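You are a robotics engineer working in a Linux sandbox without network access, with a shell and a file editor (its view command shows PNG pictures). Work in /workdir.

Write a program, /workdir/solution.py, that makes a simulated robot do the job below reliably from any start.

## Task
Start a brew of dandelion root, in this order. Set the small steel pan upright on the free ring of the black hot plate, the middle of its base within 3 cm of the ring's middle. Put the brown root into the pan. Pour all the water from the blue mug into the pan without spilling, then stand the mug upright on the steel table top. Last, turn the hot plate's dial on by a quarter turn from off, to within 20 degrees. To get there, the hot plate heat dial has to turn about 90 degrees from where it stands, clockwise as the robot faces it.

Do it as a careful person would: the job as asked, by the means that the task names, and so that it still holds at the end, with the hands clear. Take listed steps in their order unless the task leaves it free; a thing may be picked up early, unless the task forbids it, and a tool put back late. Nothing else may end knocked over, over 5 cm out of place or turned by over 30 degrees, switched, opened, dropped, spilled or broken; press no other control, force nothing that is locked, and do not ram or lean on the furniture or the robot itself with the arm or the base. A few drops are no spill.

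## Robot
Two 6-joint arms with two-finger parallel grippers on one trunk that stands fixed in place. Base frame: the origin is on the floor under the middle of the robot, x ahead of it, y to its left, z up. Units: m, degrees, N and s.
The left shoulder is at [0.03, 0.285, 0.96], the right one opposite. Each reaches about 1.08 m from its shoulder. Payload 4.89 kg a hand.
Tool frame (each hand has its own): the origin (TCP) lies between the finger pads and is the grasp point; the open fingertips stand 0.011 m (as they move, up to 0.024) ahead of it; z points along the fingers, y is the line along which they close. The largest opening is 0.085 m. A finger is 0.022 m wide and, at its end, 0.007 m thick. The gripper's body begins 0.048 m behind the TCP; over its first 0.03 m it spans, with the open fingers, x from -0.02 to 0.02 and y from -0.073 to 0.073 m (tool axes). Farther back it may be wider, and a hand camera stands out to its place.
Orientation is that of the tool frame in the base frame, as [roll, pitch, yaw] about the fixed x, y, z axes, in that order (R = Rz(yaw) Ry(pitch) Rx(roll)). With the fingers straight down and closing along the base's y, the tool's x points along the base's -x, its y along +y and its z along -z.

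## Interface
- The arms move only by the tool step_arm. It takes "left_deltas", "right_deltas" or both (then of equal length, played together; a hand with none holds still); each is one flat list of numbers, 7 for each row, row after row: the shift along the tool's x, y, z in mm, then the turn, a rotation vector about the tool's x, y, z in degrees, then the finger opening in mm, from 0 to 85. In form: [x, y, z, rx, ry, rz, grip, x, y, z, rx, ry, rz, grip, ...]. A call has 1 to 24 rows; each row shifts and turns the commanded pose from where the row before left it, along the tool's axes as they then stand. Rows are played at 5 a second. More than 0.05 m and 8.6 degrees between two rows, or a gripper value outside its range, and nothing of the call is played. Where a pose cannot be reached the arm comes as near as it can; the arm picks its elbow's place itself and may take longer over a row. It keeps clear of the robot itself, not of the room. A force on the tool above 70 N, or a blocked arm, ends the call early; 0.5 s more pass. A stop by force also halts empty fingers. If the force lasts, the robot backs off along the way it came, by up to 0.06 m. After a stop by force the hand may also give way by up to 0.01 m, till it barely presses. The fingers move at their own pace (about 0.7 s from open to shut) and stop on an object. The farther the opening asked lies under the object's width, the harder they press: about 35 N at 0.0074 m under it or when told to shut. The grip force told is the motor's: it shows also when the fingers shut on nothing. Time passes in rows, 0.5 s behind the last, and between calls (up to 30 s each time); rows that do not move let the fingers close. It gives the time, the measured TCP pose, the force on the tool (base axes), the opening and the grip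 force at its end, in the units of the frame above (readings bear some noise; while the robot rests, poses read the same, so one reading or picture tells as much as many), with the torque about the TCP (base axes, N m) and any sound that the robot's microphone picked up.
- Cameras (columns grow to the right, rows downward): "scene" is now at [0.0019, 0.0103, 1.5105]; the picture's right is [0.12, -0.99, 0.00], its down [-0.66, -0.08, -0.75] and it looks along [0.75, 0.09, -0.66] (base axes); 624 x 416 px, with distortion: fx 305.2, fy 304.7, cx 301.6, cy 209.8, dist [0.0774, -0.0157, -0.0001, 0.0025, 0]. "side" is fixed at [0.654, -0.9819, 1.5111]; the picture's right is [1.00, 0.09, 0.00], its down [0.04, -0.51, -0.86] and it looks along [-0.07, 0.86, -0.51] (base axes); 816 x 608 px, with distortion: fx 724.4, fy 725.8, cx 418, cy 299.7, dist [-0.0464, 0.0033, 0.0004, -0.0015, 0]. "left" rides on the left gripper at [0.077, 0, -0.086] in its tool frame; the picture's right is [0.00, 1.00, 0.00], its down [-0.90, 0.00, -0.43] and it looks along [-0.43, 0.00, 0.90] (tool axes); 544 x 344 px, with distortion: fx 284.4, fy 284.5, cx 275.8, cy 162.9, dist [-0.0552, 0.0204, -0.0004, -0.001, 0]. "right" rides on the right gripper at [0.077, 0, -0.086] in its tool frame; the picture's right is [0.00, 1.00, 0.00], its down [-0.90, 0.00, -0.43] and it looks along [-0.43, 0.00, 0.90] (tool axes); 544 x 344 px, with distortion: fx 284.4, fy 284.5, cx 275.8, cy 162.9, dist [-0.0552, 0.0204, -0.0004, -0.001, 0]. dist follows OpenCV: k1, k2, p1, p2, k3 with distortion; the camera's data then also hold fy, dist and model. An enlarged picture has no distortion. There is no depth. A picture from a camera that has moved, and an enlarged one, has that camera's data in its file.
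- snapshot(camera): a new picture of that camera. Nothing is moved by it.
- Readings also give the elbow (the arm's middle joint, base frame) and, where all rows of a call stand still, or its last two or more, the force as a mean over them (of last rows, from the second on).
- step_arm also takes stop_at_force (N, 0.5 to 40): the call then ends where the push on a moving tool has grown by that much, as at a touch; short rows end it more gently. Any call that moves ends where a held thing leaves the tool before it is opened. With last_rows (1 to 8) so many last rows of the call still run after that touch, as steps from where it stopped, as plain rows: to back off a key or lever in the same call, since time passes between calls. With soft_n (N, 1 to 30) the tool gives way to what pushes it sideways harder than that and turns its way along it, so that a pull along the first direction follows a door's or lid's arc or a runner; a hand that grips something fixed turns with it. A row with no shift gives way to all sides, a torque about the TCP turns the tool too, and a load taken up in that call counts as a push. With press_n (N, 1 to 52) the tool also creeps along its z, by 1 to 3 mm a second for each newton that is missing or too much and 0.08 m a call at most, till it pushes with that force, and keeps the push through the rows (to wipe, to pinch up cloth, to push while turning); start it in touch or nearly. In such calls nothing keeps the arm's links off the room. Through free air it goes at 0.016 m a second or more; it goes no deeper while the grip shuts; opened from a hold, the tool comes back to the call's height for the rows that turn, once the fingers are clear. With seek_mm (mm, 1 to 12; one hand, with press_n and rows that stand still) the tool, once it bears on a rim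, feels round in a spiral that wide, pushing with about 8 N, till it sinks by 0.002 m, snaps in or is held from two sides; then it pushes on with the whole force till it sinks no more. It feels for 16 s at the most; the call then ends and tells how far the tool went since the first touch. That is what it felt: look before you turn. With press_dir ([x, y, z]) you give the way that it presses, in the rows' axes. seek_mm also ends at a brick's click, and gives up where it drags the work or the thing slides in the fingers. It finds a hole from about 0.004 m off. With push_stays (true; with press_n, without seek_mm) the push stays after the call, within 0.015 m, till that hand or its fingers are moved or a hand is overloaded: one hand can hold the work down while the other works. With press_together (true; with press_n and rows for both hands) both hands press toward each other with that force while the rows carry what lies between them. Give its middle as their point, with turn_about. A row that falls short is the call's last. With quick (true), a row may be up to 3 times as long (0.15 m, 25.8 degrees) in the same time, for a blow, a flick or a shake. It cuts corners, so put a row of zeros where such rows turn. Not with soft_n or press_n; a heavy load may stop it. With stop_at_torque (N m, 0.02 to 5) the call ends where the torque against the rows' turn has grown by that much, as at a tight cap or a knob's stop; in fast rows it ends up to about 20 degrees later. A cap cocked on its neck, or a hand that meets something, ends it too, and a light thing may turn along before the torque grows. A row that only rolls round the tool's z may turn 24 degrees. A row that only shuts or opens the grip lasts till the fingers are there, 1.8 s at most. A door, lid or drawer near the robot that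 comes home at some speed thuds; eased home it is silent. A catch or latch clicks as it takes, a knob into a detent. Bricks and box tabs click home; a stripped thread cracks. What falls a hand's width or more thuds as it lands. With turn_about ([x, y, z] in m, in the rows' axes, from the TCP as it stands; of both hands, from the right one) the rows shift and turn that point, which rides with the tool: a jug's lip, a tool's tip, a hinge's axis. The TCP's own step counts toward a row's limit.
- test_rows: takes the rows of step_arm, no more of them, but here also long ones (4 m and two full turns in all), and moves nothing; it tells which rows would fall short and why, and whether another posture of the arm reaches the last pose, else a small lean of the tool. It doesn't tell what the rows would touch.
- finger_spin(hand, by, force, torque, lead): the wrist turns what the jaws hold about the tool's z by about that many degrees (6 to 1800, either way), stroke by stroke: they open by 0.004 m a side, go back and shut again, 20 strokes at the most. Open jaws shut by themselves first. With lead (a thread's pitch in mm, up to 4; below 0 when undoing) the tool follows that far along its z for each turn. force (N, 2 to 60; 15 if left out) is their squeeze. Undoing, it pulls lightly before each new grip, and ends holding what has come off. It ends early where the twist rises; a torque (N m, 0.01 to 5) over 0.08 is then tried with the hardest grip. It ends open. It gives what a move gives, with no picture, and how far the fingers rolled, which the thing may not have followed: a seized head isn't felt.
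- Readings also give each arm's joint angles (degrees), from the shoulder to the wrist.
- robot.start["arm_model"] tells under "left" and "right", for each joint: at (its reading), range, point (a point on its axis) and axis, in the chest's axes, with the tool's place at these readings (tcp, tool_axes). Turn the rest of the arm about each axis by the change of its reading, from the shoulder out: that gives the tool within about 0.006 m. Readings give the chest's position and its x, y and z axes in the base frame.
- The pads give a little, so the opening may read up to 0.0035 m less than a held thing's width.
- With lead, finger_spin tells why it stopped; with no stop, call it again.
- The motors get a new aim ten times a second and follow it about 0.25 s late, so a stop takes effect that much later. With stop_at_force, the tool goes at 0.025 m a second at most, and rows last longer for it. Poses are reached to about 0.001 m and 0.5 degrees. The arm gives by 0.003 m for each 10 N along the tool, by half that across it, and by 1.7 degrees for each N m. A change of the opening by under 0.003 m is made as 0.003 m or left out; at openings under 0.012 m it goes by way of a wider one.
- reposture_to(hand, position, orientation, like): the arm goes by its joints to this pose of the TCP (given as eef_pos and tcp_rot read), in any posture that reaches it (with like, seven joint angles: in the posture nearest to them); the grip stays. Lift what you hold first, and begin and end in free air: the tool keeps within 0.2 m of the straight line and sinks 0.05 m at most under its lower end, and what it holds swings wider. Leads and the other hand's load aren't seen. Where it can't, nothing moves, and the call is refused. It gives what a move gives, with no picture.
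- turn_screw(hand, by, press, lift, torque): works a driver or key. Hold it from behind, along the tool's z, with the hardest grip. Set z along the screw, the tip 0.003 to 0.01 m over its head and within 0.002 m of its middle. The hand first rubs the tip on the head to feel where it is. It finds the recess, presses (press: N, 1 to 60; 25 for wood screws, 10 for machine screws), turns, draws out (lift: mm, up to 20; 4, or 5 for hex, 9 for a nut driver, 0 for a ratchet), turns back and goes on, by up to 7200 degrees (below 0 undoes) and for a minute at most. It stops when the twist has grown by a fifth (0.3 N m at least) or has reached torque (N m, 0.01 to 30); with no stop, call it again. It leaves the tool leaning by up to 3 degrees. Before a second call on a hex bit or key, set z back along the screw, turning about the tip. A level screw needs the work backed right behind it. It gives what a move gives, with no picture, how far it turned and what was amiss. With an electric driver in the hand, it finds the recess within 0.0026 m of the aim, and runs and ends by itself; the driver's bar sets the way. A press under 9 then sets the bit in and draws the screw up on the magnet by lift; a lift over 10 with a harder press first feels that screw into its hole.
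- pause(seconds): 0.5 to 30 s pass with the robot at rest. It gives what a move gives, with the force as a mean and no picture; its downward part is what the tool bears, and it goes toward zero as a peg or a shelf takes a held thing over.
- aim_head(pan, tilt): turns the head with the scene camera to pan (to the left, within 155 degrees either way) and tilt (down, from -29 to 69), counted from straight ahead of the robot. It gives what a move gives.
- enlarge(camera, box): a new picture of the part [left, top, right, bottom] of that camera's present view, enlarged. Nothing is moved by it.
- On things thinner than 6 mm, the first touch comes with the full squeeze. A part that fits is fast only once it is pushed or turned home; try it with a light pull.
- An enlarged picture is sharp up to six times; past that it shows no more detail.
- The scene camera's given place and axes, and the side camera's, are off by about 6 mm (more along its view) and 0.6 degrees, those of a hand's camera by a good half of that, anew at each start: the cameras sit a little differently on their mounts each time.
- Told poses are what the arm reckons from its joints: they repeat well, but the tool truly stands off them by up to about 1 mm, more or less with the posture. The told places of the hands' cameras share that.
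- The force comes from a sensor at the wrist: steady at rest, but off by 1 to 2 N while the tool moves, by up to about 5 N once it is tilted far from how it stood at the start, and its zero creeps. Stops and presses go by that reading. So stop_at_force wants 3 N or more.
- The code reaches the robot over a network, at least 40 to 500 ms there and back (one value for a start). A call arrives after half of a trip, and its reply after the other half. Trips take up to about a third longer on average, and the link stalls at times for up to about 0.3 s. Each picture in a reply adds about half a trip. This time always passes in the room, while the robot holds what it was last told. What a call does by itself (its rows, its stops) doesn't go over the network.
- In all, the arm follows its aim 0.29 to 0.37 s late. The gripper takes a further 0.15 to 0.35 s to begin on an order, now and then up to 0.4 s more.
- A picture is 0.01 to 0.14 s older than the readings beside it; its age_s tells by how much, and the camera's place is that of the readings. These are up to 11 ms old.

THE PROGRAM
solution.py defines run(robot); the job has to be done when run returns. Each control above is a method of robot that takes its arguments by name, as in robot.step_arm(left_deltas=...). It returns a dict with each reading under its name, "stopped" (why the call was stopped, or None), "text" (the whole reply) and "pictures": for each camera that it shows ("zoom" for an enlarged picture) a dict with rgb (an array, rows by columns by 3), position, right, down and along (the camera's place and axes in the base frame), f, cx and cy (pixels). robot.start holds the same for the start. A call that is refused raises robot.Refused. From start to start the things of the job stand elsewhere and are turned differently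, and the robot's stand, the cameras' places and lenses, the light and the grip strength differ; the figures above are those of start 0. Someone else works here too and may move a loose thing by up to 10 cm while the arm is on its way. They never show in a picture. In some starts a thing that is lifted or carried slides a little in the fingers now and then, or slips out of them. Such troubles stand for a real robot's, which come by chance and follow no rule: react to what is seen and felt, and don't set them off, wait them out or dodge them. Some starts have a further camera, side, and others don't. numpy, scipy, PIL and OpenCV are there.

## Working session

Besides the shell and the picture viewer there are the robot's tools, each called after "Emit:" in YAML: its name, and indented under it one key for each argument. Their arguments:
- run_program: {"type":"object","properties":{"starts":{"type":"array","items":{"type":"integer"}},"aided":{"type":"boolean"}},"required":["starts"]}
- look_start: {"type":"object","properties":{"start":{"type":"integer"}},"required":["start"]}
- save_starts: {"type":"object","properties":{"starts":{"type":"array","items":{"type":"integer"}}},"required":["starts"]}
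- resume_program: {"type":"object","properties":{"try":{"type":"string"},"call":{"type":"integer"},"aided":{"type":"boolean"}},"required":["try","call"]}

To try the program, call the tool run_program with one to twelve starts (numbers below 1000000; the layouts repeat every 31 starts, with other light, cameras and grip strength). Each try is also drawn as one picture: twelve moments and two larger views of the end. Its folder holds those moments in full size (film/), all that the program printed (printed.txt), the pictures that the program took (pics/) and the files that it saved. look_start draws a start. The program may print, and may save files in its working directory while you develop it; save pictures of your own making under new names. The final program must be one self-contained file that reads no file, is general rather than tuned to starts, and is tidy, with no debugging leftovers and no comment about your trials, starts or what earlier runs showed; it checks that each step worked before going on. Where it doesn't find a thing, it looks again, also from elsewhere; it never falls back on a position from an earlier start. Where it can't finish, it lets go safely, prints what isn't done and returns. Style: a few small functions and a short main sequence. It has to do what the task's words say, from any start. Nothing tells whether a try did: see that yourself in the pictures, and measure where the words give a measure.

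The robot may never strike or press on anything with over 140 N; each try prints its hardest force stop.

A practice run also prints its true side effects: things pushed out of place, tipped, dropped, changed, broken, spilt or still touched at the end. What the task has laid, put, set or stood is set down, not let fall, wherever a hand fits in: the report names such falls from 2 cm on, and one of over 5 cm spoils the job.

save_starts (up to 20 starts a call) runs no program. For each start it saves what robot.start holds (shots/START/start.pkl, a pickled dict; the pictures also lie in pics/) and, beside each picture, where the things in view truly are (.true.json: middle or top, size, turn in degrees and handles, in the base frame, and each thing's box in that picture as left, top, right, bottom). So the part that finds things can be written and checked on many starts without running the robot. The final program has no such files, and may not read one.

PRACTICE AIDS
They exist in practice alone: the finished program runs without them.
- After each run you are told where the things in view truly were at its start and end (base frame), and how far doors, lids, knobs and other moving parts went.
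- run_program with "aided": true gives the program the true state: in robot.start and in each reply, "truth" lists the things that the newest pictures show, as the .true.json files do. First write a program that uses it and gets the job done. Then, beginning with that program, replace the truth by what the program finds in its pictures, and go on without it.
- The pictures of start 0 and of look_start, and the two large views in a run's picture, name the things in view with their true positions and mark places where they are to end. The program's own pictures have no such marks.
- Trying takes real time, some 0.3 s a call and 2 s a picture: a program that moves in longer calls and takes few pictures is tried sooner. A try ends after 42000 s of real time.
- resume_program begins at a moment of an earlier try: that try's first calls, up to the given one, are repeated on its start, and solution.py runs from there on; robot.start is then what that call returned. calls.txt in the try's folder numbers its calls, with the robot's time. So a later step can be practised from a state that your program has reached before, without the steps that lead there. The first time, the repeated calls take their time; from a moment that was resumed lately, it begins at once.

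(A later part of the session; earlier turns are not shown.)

```bash
cd /workdir; ls dev; wc dev/p_*.py; cat dev/build.sh; cat dev/p_core.py
```

```text
base.py
build.sh
dbg.sh
e_base.py
e_h2.py
e_h3.py
e_h4.py
e_h5.py
e_h6.py
e_h7.py
e_h8.py
e_held.py
e_hp.py
e_hp2.py
e_lip.py
e_mask.py
e_pan.py
e_pan2.py
e_plate.py
e_prof.py
e_puddle.py
e_rep.py
e_rest.py
e_root.py
e_show.py
e_show2.py
e_show3.py
e_ves.py
k34.py
k48.py
logs.py
m1.jpg
m2.jpg
mk_spill.py
mont.py
old_core.py
old_job.py
old_plan.py
p_core.py
p_debug.py
p_hand0.py
p_job.py
p_plan.py
p_see.py
p_stub.py
t_feas.py
t_ik.py
t_mock.py
t_plan.py
t_pour.py
t_route.py
t_why.py
table.py
table2.py
tools.py
x_carry.py
x_carry2.py
x_carry3.py
x_carry4.py
x_exact.py
x_look.py
x_mk.py
x_pour.py
x_pre.py
x_pre2.py
x_pre3.py
x_q.py
x_root.py
x_spill.py
x_spill2.py
x_y.sh
xm.py
xq.sh
xs.sh
  255  1546 11651 dev/p_core.py
   61   321  3423 dev/p_debug.py
   42   181  2425 dev/p_hand0.py
  385  1812 17595 dev/p_job.py
  169  1321  9160 dev/p_plan.py
  279  1826 14293 dev/p_see.py
   23   133  1126 dev/p_stub.py
 1214  7140 59673 total
cd /workdir; cat dev/p_core.py dev/p_plan.py dev/p_see.py dev/p_job.py dev/p_debug.py > solution.py; python -m py_compile solution.py; python -m pyflakes solution.py 2>/dev/null
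from collections import namedtuple
from functools import partial
from itertools import product

import cv2
import numpy as np
from scipy.spatial.transform import Rotation

# ---------------------------------------------------------------- poses (4x4 matrices; m, degrees)


def shift(x=0.0, y=0.0, z=0.0):
    pose = np.eye(4)
    pose[:3, 3] = x, y, z
    return pose


def turn(x=0.0, y=0.0, z=0.0):
    pose = np.eye(4)
    pose[:3, :3] = Rotation.from_rotvec([x, y, z], degrees=True).as_matrix()
    return pose


def inv(pose):
    return np.linalg.inv(pose)


def carry(pose, points):
    """Points given in the frame `pose`, in the frame that `pose` is given in."""
    return np.asarray(points, float) @ pose[:3, :3].T + pose[:3, 3]


def bearing(vector):
    return np.degrees(np.arctan2(vector[1], vector[0]))


def aim(azimuth=0.0, lean=0.0):
    """Fingers down, leaning ahead by `lean` toward `azimuth`, the hand camera behind them."""
    return turn(z=azimuth) @ turn(y=180 - lean)


def gap(a, b):
    """Distance and angle between two poses."""
    cosine = (np.trace(a[:3, :3].T @ b[:3, :3]) - 1) / 2
    return np.linalg.norm(a[:3, 3] - b[:3, 3]), np.degrees(np.arccos(np.clip(cosine, -1, 1)))


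def blend(a, b, parts):
    """The poses at these parts of the way from a to b."""
    parts = np.asarray(parts)[:, None]
    axis = Rotation.from_matrix(a[:3, :3].T @ b[:3, :3]).as_rotvec()
    poses = np.tile(np.eye(4), (len(parts), 1, 1))
    poses[:, :3, :3] = a[:3, :3] @ Rotation.from_rotvec(parts * axis).as_matrix()
    poses[:, :3, 3] = a[:3, 3] + parts * (b[:3, 3] - a[:3, 3])
    return poses


def between(path, step=0.04, twist=8.0):
    """The path after its first pose, filled in so that no step is longer than given."""
    filled = []
    for a, b in zip(path, path[1:]):
        count = int(max(1, *np.ceil(np.divide(gap(a, b), (step, twist)))))
        filled.extend(blend(a, b, np.arange(1, count + 1) / count))
    return filled


def placed(poses, points):
    """Like carry, for many poses at once."""
    return np.asarray(points, float) @ poses[:, :3, :3].transpose(0, 2, 1) + poses[:, None, :3, 3]


def poses_at(points, turns=(0, 0, 0)):
    poses = np.tile(np.eye(4), (len(points), 1, 1))
    poses[:, :3, 3], poses[:, :3, :3] = points, Rotation.from_rotvec(turns, degrees=True).as_matrix()
    return poses


def nudges(x=0, y=0, z=0, roll=0, pitch=0, yaw=0):
    """Every combination of these shifts and turns, as poses."""
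    table = np.stack(np.meshgrid(x, y, z, roll, pitch, yaw), -1).reshape(-1, 6).astype(float)
    return poses_at(table[:, :3], table[:, 3:])


def first(entry):
    return entry[0]


# ---------------------------------------------------------------- the workplace and its things

TABLE_Z, PLATE_Z = 0.9, 0.965
FURNITURE = [  # x, y, z spans from the floor under the ring's middle, x toward the wall
    ((-0.291, 0.31), (-1.5, 0.95), (0.0, TABLE_Z)),        # table and counter
    ((-0.188, 0.15), (-0.145, 0.145), (TABLE_Z, 0.93)),    # hot plate, whose front slopes
    ((-0.18, 0.15), (-0.143, 0.143), (0.93, PLATE_Z)),
    ((-0.21, -0.18), (-0.097, -0.063), (0.92, 0.954)),     # its dial
    ((-0.122, 0.195), (0.425, 0.875), (TABLE_Z, 1.175)),   # oven
    ((-0.143, -0.12), (0.45, 0.49), (0.975, 1.11)),        # its dials
    ((-0.172, -0.12), (0.53, 0.855), (1.125, 1.15)),       # its handle
    ((0.24, 0.33), (-0.5, 0.4), (1.05, 1.19)),             # sockets
    ((0.31, 0.6), (-2.0, 2.0), (0.0, 3.0)),                # wall
    ((-0.12, 0.17), (-0.7, -0.38), (TABLE_Z, 1.16))]       # kettle
TRUNK = [((-0.11, -0.03), (-0.04, 0.04), (0.8, 1.45)), ((-0.11, 0.06), (-0.08, 0.08), (1.42, 1.6)),  # mast, head
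         ((-0.12, 0.18), (-0.56, 0.56), (0.0, 0.8)),                                                  # beam
         ((-0.04, 0.16), (0.32, 0.52), (0.8, 1.03)), ((-0.04, 0.16), (-0.52, -0.32), (0.8, 1.03))]   # shoulders
DIAL = shift(-0.186, -0.08, 0.934) @ turn(y=12.7)  # its foot on the panel, x along its axis into the plate

# A vessel's frame lies in the middle of its base, with x toward its handle. Its parts are balls round handle and spout.
Vessel = namedtuple("Vessel", "name middle wall rim height opening parts")
PAN = Vessel("pan", (0.03, 0, 0.07), 0.065, 0.070, 0.070, 32,
             np.r_[np.linspace((0.085, 0, 0.057, 0.015), (0.206, 0, 0.087, 0.015), 6), [(0, -0.07, 0.06, 0.015)]])
MUG = Vessel("mug", (0, 0, 0.08), 0.039, 0.043, 0.080, 44,
             np.array([(0.05, 0, 0.06, 0.011), (0.065, 0, 0.052, 0.011), (0.058, 0, 0.03, 0.011)]))
ROOT = namedtuple("Root", "name middle")("root", (0, 0, 0))  # its frame lies in its middle, with x toward the thick end


def block(frame, xs, ys, zs, rounding=0.0):
    """An obstacle: a box in `frame`, widened all round its z by `rounding`."""
    spans = np.array([xs, ys, zs], float)
    return inv(frame @ shift(*spans.mean(1))), np.ptp(spans, axis=1) / 2, rounding


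def ball_blocks(frame, balls):
    return [block(frame, (x, x), (y, y), (z - r, z + r), r) for x, y, z, r in balls]


def vessel_blocks(vessel, pose):
    return [block(pose, (0, 0), (0, 0), (0, vessel.height), vessel.rim)] + ball_blocks(pose, vessel.parts)


def circle(radius, z=0.0, count=8):
    angles = np.arange(count) * 2 * np.pi / count
    return np.c_[radius * np.cos(angles), radius * np.sin(angles), np.full(count, z)]


def vessel_balls(vessel, hold):
    """Balls round a vessel, in the frame of the tool that holds it at `hold`."""
    body = np.r_[circle(vessel.rim - 0.01, 0.01), circle(vessel.rim - 0.01, vessel.height - 0.01)]
    balls = np.r_[np.c_[body, np.full(len(body), 0.012)], vessel.parts]
    return np.c_[carry(inv(hold), balls[:, :3]), balls[:, 3]]


# ---------------------------------------------------------------- reach, room and routes

HEAD, ARM_BASE = np.array([0.0, 0.0, 1.51]), np.array([0.06, 0.42, 0.96])
UPPER_ARM, FOREARM, WRIST_ASIDE, WRIST_LINK, HAND_LENGTH = 0.425, 0.392, 0.134, 0.1, 0.242
JOINT_RANGE = np.array([[-165, -85, 14, -58, 18, -168], [165, 105, 156, 265, 162, 168]])
FINGER = [(0.017, 0.004, 0.011), (0.033, -0.022, 0.011), (0.045, -0.04, 0.011), (0.055, -0.064, 0.014)]
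HAND_BALLS = np.array([(0, side * y, z, r) for y, z, r in FINGER for side in (1, -1)] + [  # x, y, z, radius
    (0, 0, -0.045, 0.021), (0, 0, -0.11, 0.04), (0, 0, -0.15, 0.042), (0, 0, -0.195, 0.046), (0, 0, -0.242, 0.06),
    (0.08, 0, -0.098, 0.024), (-0.043, 0, -0.088, 0.021), (-0.043, 0, -0.112, 0.021)])
NO_LOAD = np.zeros((0, 4))


def mirror(side):
    return np.array([1, 1 if side == "left" else -1, 1])


def posture(side, poses):
    """For tool poses: the joint angles with the elbow up (NaN out of reach), and balls round the links."""
    tool_x, tool_z, tcp = (poses[:, :3, k] * mirror(side) for k in (0, 2, 3))
    wrist = tcp - HAND_LENGTH * tool_z - ARM_BASE
    with np.errstate(invalid="ignore"):
        pan = -np.arctan2(wrist[:, 1], wrist[:, 0]) - np.arcsin(WRIST_ASIDE / np.hypot(*wrist[:, :2].T))
        out, across = np.c_[np.cos(pan), -np.sin(pan), 0 * pan], np.c_[np.sin(pan), np.cos(pan), 0 * pan]
        link = np.cross(tool_z, across)
        link /= np.linalg.norm(link, axis=1, keepdims=True)
        knuckle = wrist - WRIST_LINK * link
        far, high = np.sum(knuckle * out, 1), knuckle[:, 2]
        bend = np.arccos((far ** 2 + high ** 2 - UPPER_ARM ** 2 - FOREARM ** 2) / (2 * UPPER_ARM * FOREARM))
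    lift = np.arctan2(far, high) - np.arctan2(FOREARM * np.sin(bend), UPPER_ARM + FOREARM * np.cos(bend))
    pitch = lift + bend + np.arctan2(link[:, 2], np.sum(link * out, 1))
    swing = np.arccos(np.clip(-np.sum(tool_z * across, 1), -1, 1))
    roll = np.arctan2(np.sum(np.cross(link, tool_x) * tool_z, 1), -np.sum(link * tool_x, 1))
    elbow = UPPER_ARM * (out * np.sin(lift)[:, None] + np.outer(np.cos(lift), [0, 0, 1]))
    outer = knuckle + WRIST_ASIDE * across
    spots = [knuckle, elbow - WRIST_ASIDE * across] + [elbow + k * (outer - elbow) for k in np.linspace(0, 1, 6)]
    links = (np.stack(spots, 1) + ARM_BASE) * mirror(side)
    return np.degrees(np.c_[pan, lift, bend, pitch, swing, roll]), links, [.06, .075, .07, .055, .05, .05, .05, .06]


def arm_blocks(side, pose):
    """An arm at rest, as an obstacle for the other."""
    _, (links,), radii = posture(side, pose[None])
    return ball_blocks(np.eye(4), np.c_[links, np.add(radii, 0.03)][[1, 2, 4, 6]]) + ball_blocks(pose, [(0, 0, -0.12, 0.13)])


def clearance(centres, radii, blocks):
    """For each set of balls, the least room between any of them and any of the blocks."""
    rooms = []
    for into_block, half, rounding in blocks:
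        over = np.abs(carry(into_block, centres)) - half
        aside = np.linalg.norm(np.maximum(over[..., :2], 0), axis=-1) - rounding
        rooms.append(np.hypot(np.maximum(aside, 0), np.maximum(over[..., 2], 0)) - radii)
    return np.min(rooms, axis=(0, 2))


def ease_at(side, poses, blocks, load):
    """How well an arm can take these poses in turn: below 0 not at all, at 1 with room to spare."""
    joints, links, link_radii = posture(side, poses)
    if np.isnan(joints).any() or np.abs(np.diff(joints, axis=0, prepend=joints[:1])).max() > 45:
        return np.full(len(poses), -9.0)
    spare = np.minimum(joints - JOINT_RANGE[0], JOINT_RANGE[1] - joints).min(1)
    balls = np.r_[HAND_BALLS, load]
    centres = np.einsum("nij,kj->nki", poses[:, :3, :3], balls[:, :3]) + poses[:, None, :3, 3]
    room = clearance(np.concatenate([centres, links], 1), np.r_[balls[:, 3], link_radii], blocks)
    return np.minimum(np.minimum(spare / 20, room / 0.03), 1.0)


def ease(side, path, blocks, load=NO_LOAD):
    return ease_at(side, np.array(path[:1] + between(path)), blocks, load).min()


def lifted(pose, by):
    return shift(z=by) @ pose


def ways(side, start, goal, loaded):
    """Paths to choose from: straight, higher, drawn in toward the arm, and untwisting the wrist half way."""
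    def outward(pose):
        return bearing(pose[:3, 3] - ARM_BASE * mirror(side))

    def via(pose, height, draw):
        return shift(*carry(turn(z=outward(pose)), (-draw, 0, height - pose[2, 3]))) @ pose

    if not loaded:
        yield [start, goal]
    for rise, draw_start, draw_goal in product((0, 0.04, 0.09, 0.16, 0.26), *[(0, 0.07, 0.16, -0.07)] * 2):
        height = max(start[2, 3], goal[2, 3]) + rise
        a, b = via(start, height, draw_start), via(goal, height, draw_goal)
        yield [start, a, b, goal]
        for end in (a, b) if loaded else (a, aim(0, 20)):
            middle = shift(*(a + b)[:3, 3] / 2)
            middle[:3, :3] = turn(z=outward(middle) + 90 - bearing(end[:3, 1]))[:3, :3] @ end[:3, :3]
            yield [start, a, middle, b, goal]


def route(side, start, goal, blocks, load=NO_LOAD):
    """The best way from start to goal, as (ease, path). Close to its ends it may be as tight as they are."""
    def length(path):
        return sum(np.dot(gap(a, b), (1, 0.002)) for a, b in zip(path, path[1:]))

    def score(path):
        poses = np.array(path[:1] + between(path, step=0.02))
        eases = ease_at(side, poses, blocks, load)
        gone = np.r_[0, np.cumsum(np.linalg.norm(np.diff(poses[:, :3, 3], axis=0), axis=1))]
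        hoped = np.minimum(np.minimum(eases[0] + 8 * gone, eases[-1] + 8 * (gone[-1] - gone)), 1.0)
        least = np.minimum(hoped - 0.15, 0.0)
        return ((eases - least) / (hoped - least)).min() if eases.min() > -1 else -9.0

    best = (-10.0, None)
    for path in sorted(ways(side, start, goal, len(load)), key=length):
        best = max(best, (score(path), path), key=first)
        if best[0] > 0.85:
            break
    return best
```

```bash
cd /workdir; cat dev/p_plan.py
```

```text
# ---------------------------------------------------------------- plans

HANG = 6.5      # a vessel that is pinched by its rim hangs this far off the line of the fingers
HOVER = 0.06    # the hand comes down on a thing from this far above its grasp
CARRY = 0.08    # a vessel is brought this far above its place, so that it stays clear even if it slides in the fingers
ROOT_SLOPE = 33  # the root is longer than the pan is wide, so it goes in aslant
CAMERA = shift(0.077, 0, -0.086) @ turn(y=-25.4)  # on the tool, z along its view

Plan = namedtuple("Plan", "score grasp hold path")


def pinches(side, vessel, pose, blocks, leans):
    """The rim pinches within reach, as (ease, grasp, hold): the tool in the vessel's frame, standing and hanging."""
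    found, blocks = [], blocks + ball_blocks(pose, vessel.parts)
    open_fingers = np.array([(0, sign * (vessel.opening / 2000 + y), z, 0.011)
                             for y, z in ((0.001, 0.004), (0.016, -0.022)) for sign in (1, -1)])
    for azimuth, wall, lean in product(range(0, 360, 12), (1, -1), leans):
        spot = turn(z=azimuth) @ shift(0.00008 * lean, wall * vessel.wall, vessel.height - 0.022 + 0.00022 * abs(lean))
        tool = aim(0, lean) @ shift(z=-0.005)
        grasp, hold = spot @ tool, spot @ turn(x=-wall * HANG) @ tool
        score = ease(side, [pose @ grasp, lifted(pose @ hold, 0.03), lifted(pose @ grasp, HOVER)], blocks, open_fingers)
        if score > 0:
            found.append((score * (1 - abs(lean) / 250 - 0.1 * (lean < 0)), grasp, hold))
    return found


def with_route(side, options, start_of, blocks, load_of):
    """Of the best few plans, the one that is best when the way to its path's beginning is counted too."""
    best = None
    for plan in sorted(options, key=first, reverse=True)[:20]:
        if plan.score <= 0 or best and best.score >= 0.7 * plan.score:
            break
        score = plan.score * min(1.0, route(side, start_of(plan), plan.path[0], blocks, load_of(plan))[0] / 0.6)
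        if score > (best.score if best else 0):
            best = plan._replace(score=score)
    return best


def dial_pose(dial, angle, out=0.016, up=0.0):
    """The hand over the dial with its fingers on the round body, swung clockwise by `angle`."""
    return dial @ turn(x=angle) @ shift(-out, 0, up) @ aim(0, 15) @ shift(z=-0.014)


def plan_carry(side, vessel, pose, places, blocks):
    """Pinch a vessel and stand it at one of these places, turning it no more than need be."""
    options, leans = [], (10, 22, 33, 42, 50) + (() if vessel is MUG else (-33, -45))  # the mug's side has to show
    for (score, grasp, hold), place in product(pinches(side, vessel, pose, blocks, leans), places):
        path = [lifted(place @ hold, CARRY), place @ hold]
        score = min(score, ease(side, path, blocks))
        twist = abs(grasp[1, 3]) / vessel.wall  # the handle's weight would turn the vessel in the fingers
        options.append(Plan(score * (1 - gap(pose, place)[1] / 900 - twist / 6), grasp, hold, path))
    return with_route(side, options, lambda plan: lifted(pose @ plan.hold, 0.03), blocks,
                      lambda plan: vessel_balls(vessel, plan.hold))


def ring_places(plate):
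    """The pan on the ring with its handle out of the way of the later steps."""
    return [plate @ shift(z=PLATE_Z) @ turn(z=a) for a in (-120, -90, -60, 45, 70, 95)]


def table_places(plate):
    """The mug on the stretch of table that the pan has left free."""
    return [plate @ shift(-0.17, 0.28, TABLE_Z) @ turn(z=a) for a in range(0, 360, 20)]


def root_pose(pan, azimuth, aside):
    """The root aslant in the pan, its x toward the lower end."""
    return pan @ turn(z=azimuth) @ shift(-0.002, aside, 0.047) @ turn(y=ROOT_SLOPE)


def plan_root(side, root, pan, blocks):
    """Grasp the root across its thicker half and lay it into the pan, thick or thin end first."""
    wall = [block(pan @ shift(*spot), (0, 0), (0, 0), (0, PAN.height), 0.006) for spot in circle(0.068, count=24)]
    grasps = []
    for along, facing, lean, tilt in product((0.015, 0.025, 0.035), (0, 180), (-20, -10, 0, 10, 20), (0, 8, -8, 15, -15)):
        tips = 0.0015 + 0.011 * abs(np.sin(np.radians(lean))) + 0.014 * abs(np.sin(np.radians(tilt)))
        grasp = shift(along, 0, tips - 0.007) @ turn(x=tilt) @ aim(facing, lean) @ shift(z=-0.024)
        score = ease(side, [root @ grasp, root @ grasp @ shift(z=-HOVER)], blocks + vessel_blocks(PAN, pan))
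        if score > 0:
            liking = min(score, 0.3) - abs(tilt) / 120 - abs(lean) / 200
            grasps += [(liking - flip / 1200, grasp, turn(z=flip) @ turn(x=-tilt) @ grasp) for flip in (0, 180)]
    options = []
    for (liking, grasp, hold), azimuth, aside in product(sorted(grasps, key=first)[::-1], range(0, 360, 30), (0.008, -0.008)):
        laid = root_pose(pan, azimuth, aside) @ hold
        path = [lifted(laid, 0.085), laid]
        room = ease(side, path, blocks + wall + ball_blocks(pan, PAN.parts[:-1]))
        if room > 0:
            options.append(Plan(0.4 + liking + min(room, 0.4) - gap(root @ grasp, laid)[1] / 1500, grasp, hold, path))
        if len(options) > 120:
            break
    return with_route(side, options, lambda plan: lifted(root @ plan.grasp, 0.03), blocks + vessel_blocks(PAN, pan),
                      lambda plan: root_balls(plan.hold))


def root_balls(hold):
    return np.c_[carry(inv(hold), np.linspace((-0.06, 0, 0), (0.06, 0, 0), 5)), np.full(5, 0.008)]


def pour_pose(tilt):
    """The mug in the pan's frame, x toward its lip, which is held low and well back, so that a surge stays in the pan."""
    slope = np.radians(np.clip(tilt, 1, 90))
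    rise = 0.018 + np.cos(slope) * min(MUG.height, (PAN.rim - LIP_BACK) / np.sin(slope))  # for its side to clear the rim
    return shift(-LIP_BACK, 0, PAN.height + rise) @ turn(y=tilt) @ shift(-MUG.rim, 0, -MUG.height)


LIP_BACK = 0.022
STROKE = 24  # the water runs in the last so many poses of a pour: in one brisk go, as a slow stream dribbles
POUR = np.array([lifted(pour_pose(0), 0.03), *map(pour_pose, [0, 15, *np.linspace(30, 115, STROKE + 1)])])


def pours(side, hold, pan, blocks):
    """The paths that tip a mug, held so, over a part of its rim that is far from the fingers, as (score, path)."""
    found, across = [], bearing(-hold[:2, 1] * (hold[:2, 1] @ hold[:2, 3]))
    for aside, azimuth in product((25, -25, 40, -40, 55, -55), range(0, 360, 10)):
        path = pan @ turn(z=azimuth) @ POUR @ turn(z=aside - across) @ hold
        score = ease_at(side, path, blocks, NO_LOAD).min()
        if score > 0:
            found.append((score * (1 - abs(aside) / 200), list(path)))
    return found


def best_pours(found, hold, start, most_turn):
    """Of these, the best few that keep the handle out of the stream and turn the hand little from where it starts."""
    def liking(path):
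        handle_rise = (path[-1] @ inv(hold))[2, 0]
        return np.interp(handle_rise, (-0.6, -0.35), (0, 1)) * (1 - gap(start, path[0])[1] / most_turn)

    return sorted([(score * liking(path), path) for score, path in found], key=first, reverse=True)[:6]


def plan_pour(side, mug, pan, blocks):
    """Pinch the mug so that it can be brought over the pan and tipped."""
    around, known, options = blocks + vessel_blocks(PAN, pan), {}, []
    for score, grasp, hold in pinches(side, MUG, mug, around, (28, 38, 48)):
        kind = tuple(hold[2].round(3))  # the same all round the rim
        if kind not in known:
            known[kind] = pours(side, hold, pan, around)
        options += [Plan(min(score, pour_score), grasp, hold, path)
                    for pour_score, path in best_pours(known[kind], hold, mug @ hold, 900)]
    return with_route(side, options, lambda plan: lifted(mug @ plan.hold, 0.03), around,
                      lambda plan: vessel_balls(MUG, plan.hold))


def plan_stand(side, start, hold, places, blocks):
    """The place where the hand best stands the mug that it holds."""
    def liking(place):
        return ease(side, [place @ hold, lifted(place @ hold, CARRY)], blocks) - gap(start, place @ hold)[1] / 600

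    return max(places, key=liking)


def parked(side, aside=0):
    sign = mirror(side)[1]
    return turn(z=-sign * abs(aside) / 2) @ shift(0.3, sign * 0.7, 1.32) @ aim(sign * 30)


def viewpoints(side, start, spot, distance, blocks, facing):
    """The poses from which the hand camera has a free view of a spot; first those near, and looking along `facing`."""
    sight = np.c_[carry(CAMERA, np.linspace((0, 0, 0.1), (0, 0, distance - 0.1), 4)), np.full(4, 0.015)]
    options = []
    for azimuth, slant in product(range(0, 360, 15), (-25, -10, 10, 25, 35, 45, 55, 65)):
        camera = shift(*spot) @ aim(azimuth, slant) @ shift(z=-distance)
        pose, askew = camera @ inv(CAMERA), np.degrees(np.arccos(np.clip(camera[:3, 2] @ facing, -1, 1)))
        score = ease(side, [pose], blocks, sight)
        if score > 0.4 and askew < 56:
            options.append((score - askew / 90 - (25 - min(slant, 25)) / 200 - gap(start, pose)[1] / 600, pose))
    return [pose for _, pose in sorted(options, key=first, reverse=True)]
```

```bash
cd /workdir; cat dev/p_job.py; cat dev/p_debug.py
```

```text
# ---------------------------------------------------------------- the robot at the table


class Trouble(Exception):
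    """A step can't go on as planned."""


def require(condition, otherwise):
    if not condition:
        raise Trouble(otherwise)


class Hand:
    def __init__(self, robot, side):
        self.robot, self.side, self.grip, self.trail = robot, side, 85.0, []
        self.read(robot.start)

    def read(self, reply):
        self.pose = shift(*reply[self.side + "_eef_pos"])
        self.pose[:3, :3] = Rotation.from_euler("xyz", reply[self.side + "_tcp_rot"], degrees=True).as_matrix()
        self.width, self.pressure = reply[self.side + "_grip_width"], reply[self.side + "_finger_force"]
        return reply["stopped"]

    def play(self, poses, **options):
        """Play these poses as rows; returns why that ended early, if it did."""
        for start in range(0, len(poses), 24):
            chunk, rows = poses[start:start + 24], []
            for a, b in zip([self.pose] + chunk, chunk):
                step = inv(a) @ b
                rows += [*step[:3, 3] * 1000, *Rotation.from_matrix(step[:3, :3]).as_rotvec(degrees=True), self.grip]
            stopped = self.read(self.robot.step_arm(**{self.side + "_deltas": list(map(float, rows))}, **options))
            self.trail += chunk[:1 + int(np.argmin([np.dot(gap(self.pose, pose), (1, 0.002)) for pose in chunk]))]
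            if stopped or np.greater(gap(self.pose, chunk[-1]), (0.01, 4)).any():
                return stopped or "it fell short"
        return None

    def move(self, *path, grip=None, step=0.04, twist=7.0):
        self.grip = self.grip if grip is None else grip
        stopped = self.play(between([self.pose, *path], step, twist))
        require(not stopped, f"the arm was stopped: {stopped}")

    def feel(self, goal, force):
        """Go slowly toward the goal; True if that ends at a touch."""
        return bool(self.play(between([self.pose, goal], step=0.005), stop_at_force=force))

    def squeeze(self, grip, **options):
        self.grip = grip
        self.play([self.pose], **options)

    def view(self, box=None):
        if box:
            return View(self.robot.enlarge(camera=self.side, box=box)["pictures"]["zoom"])
        return View(self.robot.snapshot(camera=self.side)["pictures"][self.side], self.width)


class Bench:
    """The working hand, what it holds, and where things were last seen."""

    def __init__(self, robot):
        self.robot, self.hands = robot, {side: Hand(robot, side) for side in ("left", "right")}
        self.hand = self.idle = self.plate = self.held = self.hold = None
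        self.places, self.doubted = {}, {}

    def blocks(self, but=None):
        blocks = [block(np.eye(4), *spans) for spans in TRUNK] + [block(self.plate, *spans) for spans in FURNITURE]
        for vessel in (PAN, MUG):
            if vessel.name in self.places and vessel is not but:
                blocks += vessel_blocks(vessel, self.places[vessel.name])
        return blocks + arm_blocks(self.idle.side, self.idle.pose)

    def go(self, goal, load=NO_LOAD, **manner):
        score, path = route(self.hand.side, self.hand.pose, goal, self.blocks(but=self.held), load)
        require(score > 0, "there is no free way for the arm")
        self.hand.move(*path[1:], **manner)

    def views(self, spot, distance, facing=(0, 0, -1), count=2, box=None):
        """Views of a spot by the hand camera, each from another side."""
        poses = viewpoints(self.hand.side, self.hand.pose, spot, distance, self.blocks(), facing)
        while poses and count:
            score, path = route(self.hand.side, self.hand.pose, poses[0], self.blocks())
            poses = [pose for pose in poses if gap(pose, path[-1])[1] > (35 if score > 0.5 else 1)]
            if score > 0.5:
                count -= 1
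                self.hand.move(*path[1:], grip=85)
                yield self.hand.view(box)

    def sweep(self):
        """Views of the surroundings: by the head, and by the hands where their arms are in its way."""
        for hand in self.hands.values():
            hand.move(parked(hand.side))
        for aside in (0, -35, 35):
            self.robot.aim_head(pan=self.robot.start["head pan, tilt"][0] + aside, tilt=38)
            yield View(self.robot.enlarge(camera="scene", box=[132, 90, 492, 330])["pictures"]["zoom"])
            for hand in self.hands.values():
                hand.move(parked(hand.side, aside))
                yield hand.view()

    def find_plate(self):
        for view in self.sweep():
            self.plate = find_plate(view)
            if self.plate is not None:
                self.hand, self.idle = list(self.hands.values())[::1 if self.plate[1, 3] > 0 else -1]
                self.idle.move(parked(self.idle.side))
                for near in self.views(carry(self.plate, (-0.03, 0, PLATE_Z)), 0.42):
                    plate = find_plate(near)
                    if plate is not None:
                        self.plate = plate
                        return
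                self.go(parked(self.hand.side))
        raise Trouble("I can't find the hot plate")

    def guesses(self, thing):
        """Where a thing may be: where it was last seen, then what shows in wide views of the table."""
        if thing.name in self.places:
            yield self.places[thing.name]
        for x, y in ((-0.12, 0.25), (-0.15, 0.0), (-0.15, 0.5)):
            for view in self.views(carry(self.plate, (x, y, TABLE_Z)), 0.52):
                for other in (PAN, MUG, ROOT):
                    pose = find(view, other, self.plate) if other is thing or other.name not in self.places else None
                    if pose is not None:
                        self.places[other.name] = pose
                        if other is thing:
                            yield pose

    def locate(self, thing):
        for guess in self.guesses(thing):
            for view in self.views(carry(guess, thing.middle), 0.3):
                pose = find(view, thing, self.plate, guess)
                if pose is not None:
                    self.places[thing.name] = pose
                    return pose
        raise Trouble(f"I can't find the {thing.name}")

    def doubt(self, thing):
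        """Have a thing looked for anew, unless that has been done already and it was found at the same place."""
        earlier, self.doubted[thing.name] = self.doubted.get(thing.name, np.eye(4)), self.places[thing.name]
        require(gap(earlier, self.places[thing.name])[0] < 0.01, f"the {thing.name} seems to have been moved")

    def confirm(self, thing):
        """See that a thing is still where it was, and tell its place, made more exact across the fingers."""
        place, across = self.places[thing.name], self.hand.pose[:3, 1] * (1, 1, 0)
        seen = refit(self.hand.view(), thing, place, x=0.012, y=0.012)
        if seen is not None:
            return shift(*across * (across @ (seen - place)[:3, 3])) @ place
        self.doubt(thing)
        return place

    def glance(self, vessel):
        """See by the head, unless the arm hides it, that a vessel hasn't been moved while the hand looked elsewhere."""
        place = self.places[vessel.name]
        x, y, z = place[:3, 3] - HEAD
        self.robot.aim_head(pan=bearing((x, y)), tilt=bearing((np.hypot(x, y), -z)))
        seen = find(View(self.robot.enlarge(camera="scene", box=[222, 140, 402, 260])["pictures"]["zoom"]), vessel, self.plate)
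        NOTE('glance', None if seen is None else gap(seen, place))
        if seen is not None and gap(seen, place)[0] > 0.03:
            self.doubt(vessel)

    def pinch(self, vessel, plan):
        hand = self.hand
        self.go(lifted(self.places[vessel.name] @ plan.grasp, HOVER), grip=vessel.opening)
        place = self.confirm(vessel)
        grasp = place @ plan.grasp
        hand.move(lifted(grasp, HOVER - 0.01))
        require(not hand.feel(grasp, 3.5), f"the hand met something on its way down to the {vessel.name}")
        hand.squeeze(0)
        require(hand.width > 0.002, f"the fingers missed the {vessel.name}")
        self.held, self.hold, hand.trail = vessel, plan.hold, [grasp]
        hand.move(lifted(grasp, 0.01), lifted(place @ plan.hold, 0.03), step=0.008, twist=2)

    def check_mug(self):
        """See how the mug lies in the fingers by now; returns its tilt."""
        tool = self.hand.pose
        seen = find_held_mug(self.hand.view(), tool @ inv(self.hold), tool)
        require(seen is not None, "I can't see the mug in the fingers")
        NOTE('mug tilt', np.degrees(np.arccos(seen[2, 2])), 'slid %.3f %.0f' % gap(self.hold, inv(seen) @ tool), self.hand.width)
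        self.hold = inv(seen) @ tool
        return np.degrees(np.arccos(seen[2, 2]))

    def carry(self, goal):
        self.go(goal, vessel_balls(self.held, self.hold), step=0.02, twist=4)

    def stand(self, place):
        """Carry the held vessel over this place, lower it till it bears there, and let go."""
        hand, vessel = self.hand, self.held
        self.carry(lifted(place @ self.hold, CARRY))
        if vessel is MUG:
            self.check_mug()
            hand.move(lifted(place @ self.hold, 0.03), step=0.015, twist=3)
        require(hand.feel(lifted(place @ self.hold, -0.015), 4.5), f"the {vessel.name} didn't come to stand")
        NOTE('stood at', (hand.pose - place @ self.hold)[:3, 3].round(4), hand.width)
        hand.squeeze(vessel.opening)
        self.held, self.places[vessel.name] = None, place
        hand.move(lifted(hand.pose, HOVER), step=0.015)

    def move_vessel(self, vessel, places):
        plan = plan_carry(self.hand.side, vessel, self.places[vessel.name], places, self.blocks(but=vessel))
        require(plan, f"the {vessel.name} is out of reach")
        self.pinch(vessel, plan)
        self.stand(plan.path[-1] @ inv(plan.hold))
        return self.locate(vessel)

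    def let_go(self):
        """Put back what the hand still holds, the way it came, and lift the hand clear."""
        hand = self.hand
        if self.held and hand.width > 0.002:
            back = hand.trail[::-1]
            hand.play(between([hand.pose] + [pose for pose in back if gap(pose, back[-1])[0] > 0.028], 0.02, 4))
            hand.feel(lifted(back[-1], -0.01), 4.5)
        self.held = None
        hand.squeeze(max(hand.grip, 32))
        hand.play(between([hand.pose, lifted(hand.pose, HOVER)], 0.015))


# ---------------------------------------------------------------- the job


def set_pan(bench):
    def off_ring(pan):
        return gap(pan, bench.plate @ shift(z=PLATE_Z))[0]

    require(next(bench.guesses(MUG), None) is not None, "I can't find the mug, which the arm has to keep clear of")
    if off_ring(bench.locate(PAN)) > 0.017:
        require(off_ring(bench.move_vessel(PAN, ring_places(bench.plate))) < 0.017, "the pan stands off the ring")


def root_is_in_pan(bench, looks):
    for view in bench.views(carry(bench.places["pan"], PAN.middle), 0.3, count=looks):
        pan = refit(view, PAN, bench.places["pan"], x=0.012, y=0.012)
        root = None if pan is None else find_root_in_pan(view, pan)
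        if root is not None:
            bench.places["pan"] = pan
            return True
    return False


def take_root(bench, grasp):
    hand = bench.hand
    bench.go(bench.places["root"] @ grasp @ shift(z=-HOVER), grip=26)
    grasp = bench.confirm(ROOT) @ grasp
    hand.move(grasp @ shift(z=-0.045))
    require(not hand.feel(lifted(grasp, 0.008), 3.5), "the hand met something on its way down to the root")
    hand.feel(lifted(grasp, -0.008), 3)
    NOTE('root touch', (hand.pose - grasp)[2, 3], 'tilt', np.degrees(np.arcsin(grasp[2, 1])))
    hand.move(lifted(hand.pose, 0.001))
    hand.squeeze(6.5)  # a few millimetres under its width: enough to hold it, and too little to break it
    NOTE('root grip', hand.width, hand.pressure)
    require(hand.pressure > 4, "the fingers missed the root")
    bench.held, hand.trail = ROOT, [hand.pose]
    hand.move(lifted(grasp, 0.03), step=0.01)


def add_root(bench):
    set_pan(bench)
    if root_is_in_pan(bench, 1):
        return
    hand = bench.hand
    plan = plan_root(hand.side, bench.locate(ROOT), bench.places["pan"], bench.blocks(but=PAN))
    require(plan, "the root is out of reach")
    take_root(bench, plan.grasp)
    above, laid = plan.path
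    bench.go(above, root_balls(plan.hold), step=0.03)
    bench.confirm(PAN)
    hand.move(lifted(laid, 0.03), step=0.015)
    hand.feel(lifted(laid, -0.02), 3)
    NOTE('laid', (hand.pose - laid)[:3, 3].round(4), hand.width, hand.pressure)
    hand.squeeze(22)
    bench.held = None
    hand.move(above, step=0.015)
    require(root_is_in_pan(bench, 3), "I can't see the root in the pan")


def take_mug(bench):
    """Bring the mug upright over the pan; where it stands too awkwardly for pouring, stand it elsewhere first."""
    def planned(mug):
        return plan_pour(bench.hand.side, mug, bench.places["pan"], bench.blocks(but=MUG))

    plan = planned(bench.locate(MUG))
    if not plan or plan.score < 0.3:
        plan = planned(bench.move_vessel(MUG, table_places(bench.plate)))
    require(plan, "the mug is out of reach")
    NOTE('pour plan', plan.score)
    bench.pinch(MUG, plan)
    bench.carry(plan.path[0])
    bench.glance(PAN)


def pour_water(bench):
    hand = bench.hand
    set_pan(bench)
    take_mug(bench)
    bench.check_mug()
    hold = bench.hold
    found = best_pours(pours(hand.side, hold, bench.places["pan"], bench.blocks(but=MUG)), hold, hand.pose, 200)
    require(found and found[0][0] > 0.1, "the mug has slid too far in the fingers")
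    path = found[0][1]
    NOTE('pour', found[0][0], gap(hand.pose, path[0]))
    bench.carry(path[0])
    way_back = list(hand.trail)
    hand.move(*path[1:-STROKE], step=0.015, twist=3)
    hand.move(*path[-STROKE:])
    bench.robot.pause(seconds=2.5)
    tilt = bench.check_mug()
    if tilt < 100:
        hand.move(path[-1] @ inv(hold) @ bench.hold, step=0.008, twist=3)
        bench.robot.pause(seconds=2.5)
        tilt = bench.check_mug()
    hand.move(*[pose @ inv(hold) @ bench.hold for pose in path[-2::-1]], step=0.02)
    hand.trail = way_back
    require(tilt >= 100, "the mug didn't tip far enough")


def stand_mug(bench):
    if bench.held:
        hand = bench.hand
        bench.stand(plan_stand(hand.side, hand.pose, bench.hold, table_places(bench.plate), bench.blocks(but=MUG)))
    if bench.locate(MUG)[2, 3] > TABLE_Z + 0.01:
        bench.move_vessel(MUG, table_places(bench.plate))


def read_dial(bench):
    """The dial's frame, and how far it has been turned on."""
    expected = bench.plate @ DIAL
    for view in bench.views(carry(expected, (-0.015, 0, 0)), 0.22, expected[:3, 0], 3, [166, 93, 386, 233]):
        dial = find_dial(view, bench.plate)
        if dial is not None:
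            moved = inv(expected) @ dial
            NOTE('dial', moved[:3, 3].round(4), np.degrees(np.arctan2(moved[2, 1], moved[1, 1])))
            return expected @ shift(*moved[:3, 3] * 0.6), np.degrees(np.arctan2(moved[2, 1], moved[1, 1]))
    raise Trouble("I can't see the dial")


def twist_dial(bench, dial, by):
    """Grip the dial and turn it in three strokes, letting the hand settle on its middle before each."""
    hand, angles = bench.hand, np.linspace(-by / 2, by / 2, 19)
    bench.go(dial_pose(dial, angles[0], 0.03, 0.06), grip=48)
    try:
        require(not hand.feel(dial_pose(dial, angles[0], 0.026), 3.5), "the hand met something on its way to the dial")
        require(hand.feel(dial_pose(dial, angles[0], 0.0), 3), "the fingers didn't reach the dial's foot")
        dial = dial @ shift(0.012 + carry(inv(dial), (hand.pose @ shift(z=0.014))[:3, 3])[0])
        hand.move(dial_pose(dial, angles[0]))
        for start in (0, 6, 12):
            hand.squeeze(0, soft_n=3)
            require(hand.width > 0.028, "the fingers missed the dial")
            NOTE('centred', (inv(dial_pose(dial, angles[start])) @ hand.pose)[:3, 3].round(4), gap(dial_pose(dial, angles[start]), hand.pose)[1], hand.width)
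            dial = shift(*(hand.pose - dial_pose(dial, angles[start]))[:3, 3]) @ dial
            hand.move(*[dial_pose(dial, angle) for angle in angles[start + 1:start + 7]])
    finally:
        hand.squeeze(48)
        hand.play(between([hand.pose, hand.pose @ shift(z=-HOVER)], 0.015))


def turn_dial(bench):
    dial, angle = read_dial(bench)
    if abs(angle - 90) > 13:
        twist_dial(bench, dial, 90 if abs(angle) < 13 else 90 - angle)
        require(abs(read_dial(bench)[1] - 90) <= 13, "the dial doesn't stand at a quarter turn")


STEPS = [("set the pan on the ring", set_pan), ("put the root into the pan", add_root), ("pour the water", pour_water),
         ("stand the mug on the table", stand_mug), ("turn the dial", turn_dial)]


def attempt(step, bench, tries=5):
    for left in reversed(range(tries)):
        try:
            return step(bench)
        except (Trouble, bench.robot.Refused) as trouble:
            print(f"{trouble}." + (" I'll try again." if left else ""))
            bench.let_go()
    raise Trouble("that went wrong too often")


def run(robot):
    bench, todo = Bench(robot), list(STEPS)
    try:
        bench.find_plate()
        while todo:
            attempt(todo[0][1], bench)
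            todo.pop(0)
        bench.go(parked(bench.hand.side))
    except (Trouble, robot.Refused) as trouble:
        print(f"Stopping, as {trouble}.")
    print("Not done: " + "; ".join(name for name, _ in todo) + "." if todo else "The brew is started.")


import pickle, sys
def heading(p): return bearing(p[:3,0])
def NOTE(*a):
    f=sys._getframe(1); w=[]
    while f and f.f_code.co_name not in ('attempt','run'): w.append(f.f_code.co_name); f=f.f_back
    print('  .',*[round(float(x),4 if abs(x)<0.05 else 2) if isinstance(x,(float,np.floating)) else x for x in a],'@','<'.join([n for n in w if n not in('best_above','find','refit','find_vessel','find_root')][:3]))
_locate=Bench.locate
def _loc(self,thing):
    P=_locate(self,thing); t=next((t for t in self.robot.truth if t['name']=={'pan':'milk pan','mug':'enamel mug','root':'dandelion root'}[thing.name]),None)
    l=inv(self.plate)@P; e=''
    if t:
        dx,dy={'pan':(-0.075,0.003),'mug':(-0.016,0),'root':(0,0)}[thing.name]; d=inv(shift(*t['centre'][:2])@turn(z=t['yaw'])@shift(dx,dy))@P
        e='err %.0f %.0f %.0f'%(d[0,3]*1000,d[1,3]*1000,heading(d))
    print('  = %s %.3f %.3f %.3f %.0f'%(thing.name,*l[:3,3],heading(l)),e); return P
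Bench.locate=_loc
class _Spy:
    def __init__(self, robot):
        self.robot, self.start, self.Refused, self.n, self.log, self.last, self.clock = robot, robot.start, robot.Refused, 0, [], {}, 0
        self.widths = {}; self.note(robot.start, 'start')
    def note(self, reply, where):
        self.truth = reply.get('truth', [])
        for t in reply.get('truth', []):
            if t['name'] in ('milk pan', 'enamel mug', 'dandelion root'):
                key = (*np.round(t['centre'], 3).tolist(), round(t.get('yaw', 0)), round(t.get('tilt', 0)))
                old = self.last.get(t['name'])
                if old and (np.abs(np.subtract(key, old)) > (.002, .002, .002, 2, 2)).any():
                    print('      truth', t['name'], key, 'at', where)
                self.last[t['name']] = key
    def __getattr__(self, name):
        def call(**kw):
            reply = getattr(self.robot, name)(**kw); self.n += 1
            f = sys._getframe(1); where = []
            while f and f.f_code.co_name not in ('attempt', 'run'):
                where.append(f.f_code.co_name); f = f.f_back
            where = '<'.join(where)
            self.note(reply, where)
            if reply.get('stopped') and 'as much as was asked' not in reply['stopped']:
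                print('   STOP', self.n, where, reply['stopped'])
            heard = [l for l in reply['text'].split('\n') if l.startswith('heard')]
            if heard: print('   ', self.n, where, heard)
            for cam, p in (reply.get('pictures') or {}).items():
                if 'truth' in reply: p['truth'] = reply['truth']
                if name in ('snapshot', 'enlarge'):
                    self.log.append(dict(p, rgb=cv2.imencode('.png', p['rgb'])[1].tobytes(), where=where, call=self.n, cam=cam, width=self.widths.get(kw['camera'])))
            self.widths.update({c: reply[c + '_grip_width'] for c in ('left', 'right') if c + '_grip_width' in reply})
            self.clock = reply.get('clock', self.clock)
            return reply
        return call
_run = run
def run(robot):
    spy, out = _Spy(robot), sys.stdout
    sys.stdout = open('debug.txt', 'w')
    try:
        _run(spy)
    finally:
        print('calls', spy.n, 'clock', spy.clock)
        sys.stdout.close(); sys.stdout = out
        print(''.join(l for l in open('debug.txt') if 'again' in l or 'Stopping' in l or 'Not done' in l or 'STOP' in l)[:900], end='')
        pickle.dump(spy.log, open('log.pkl', 'wb'))
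```

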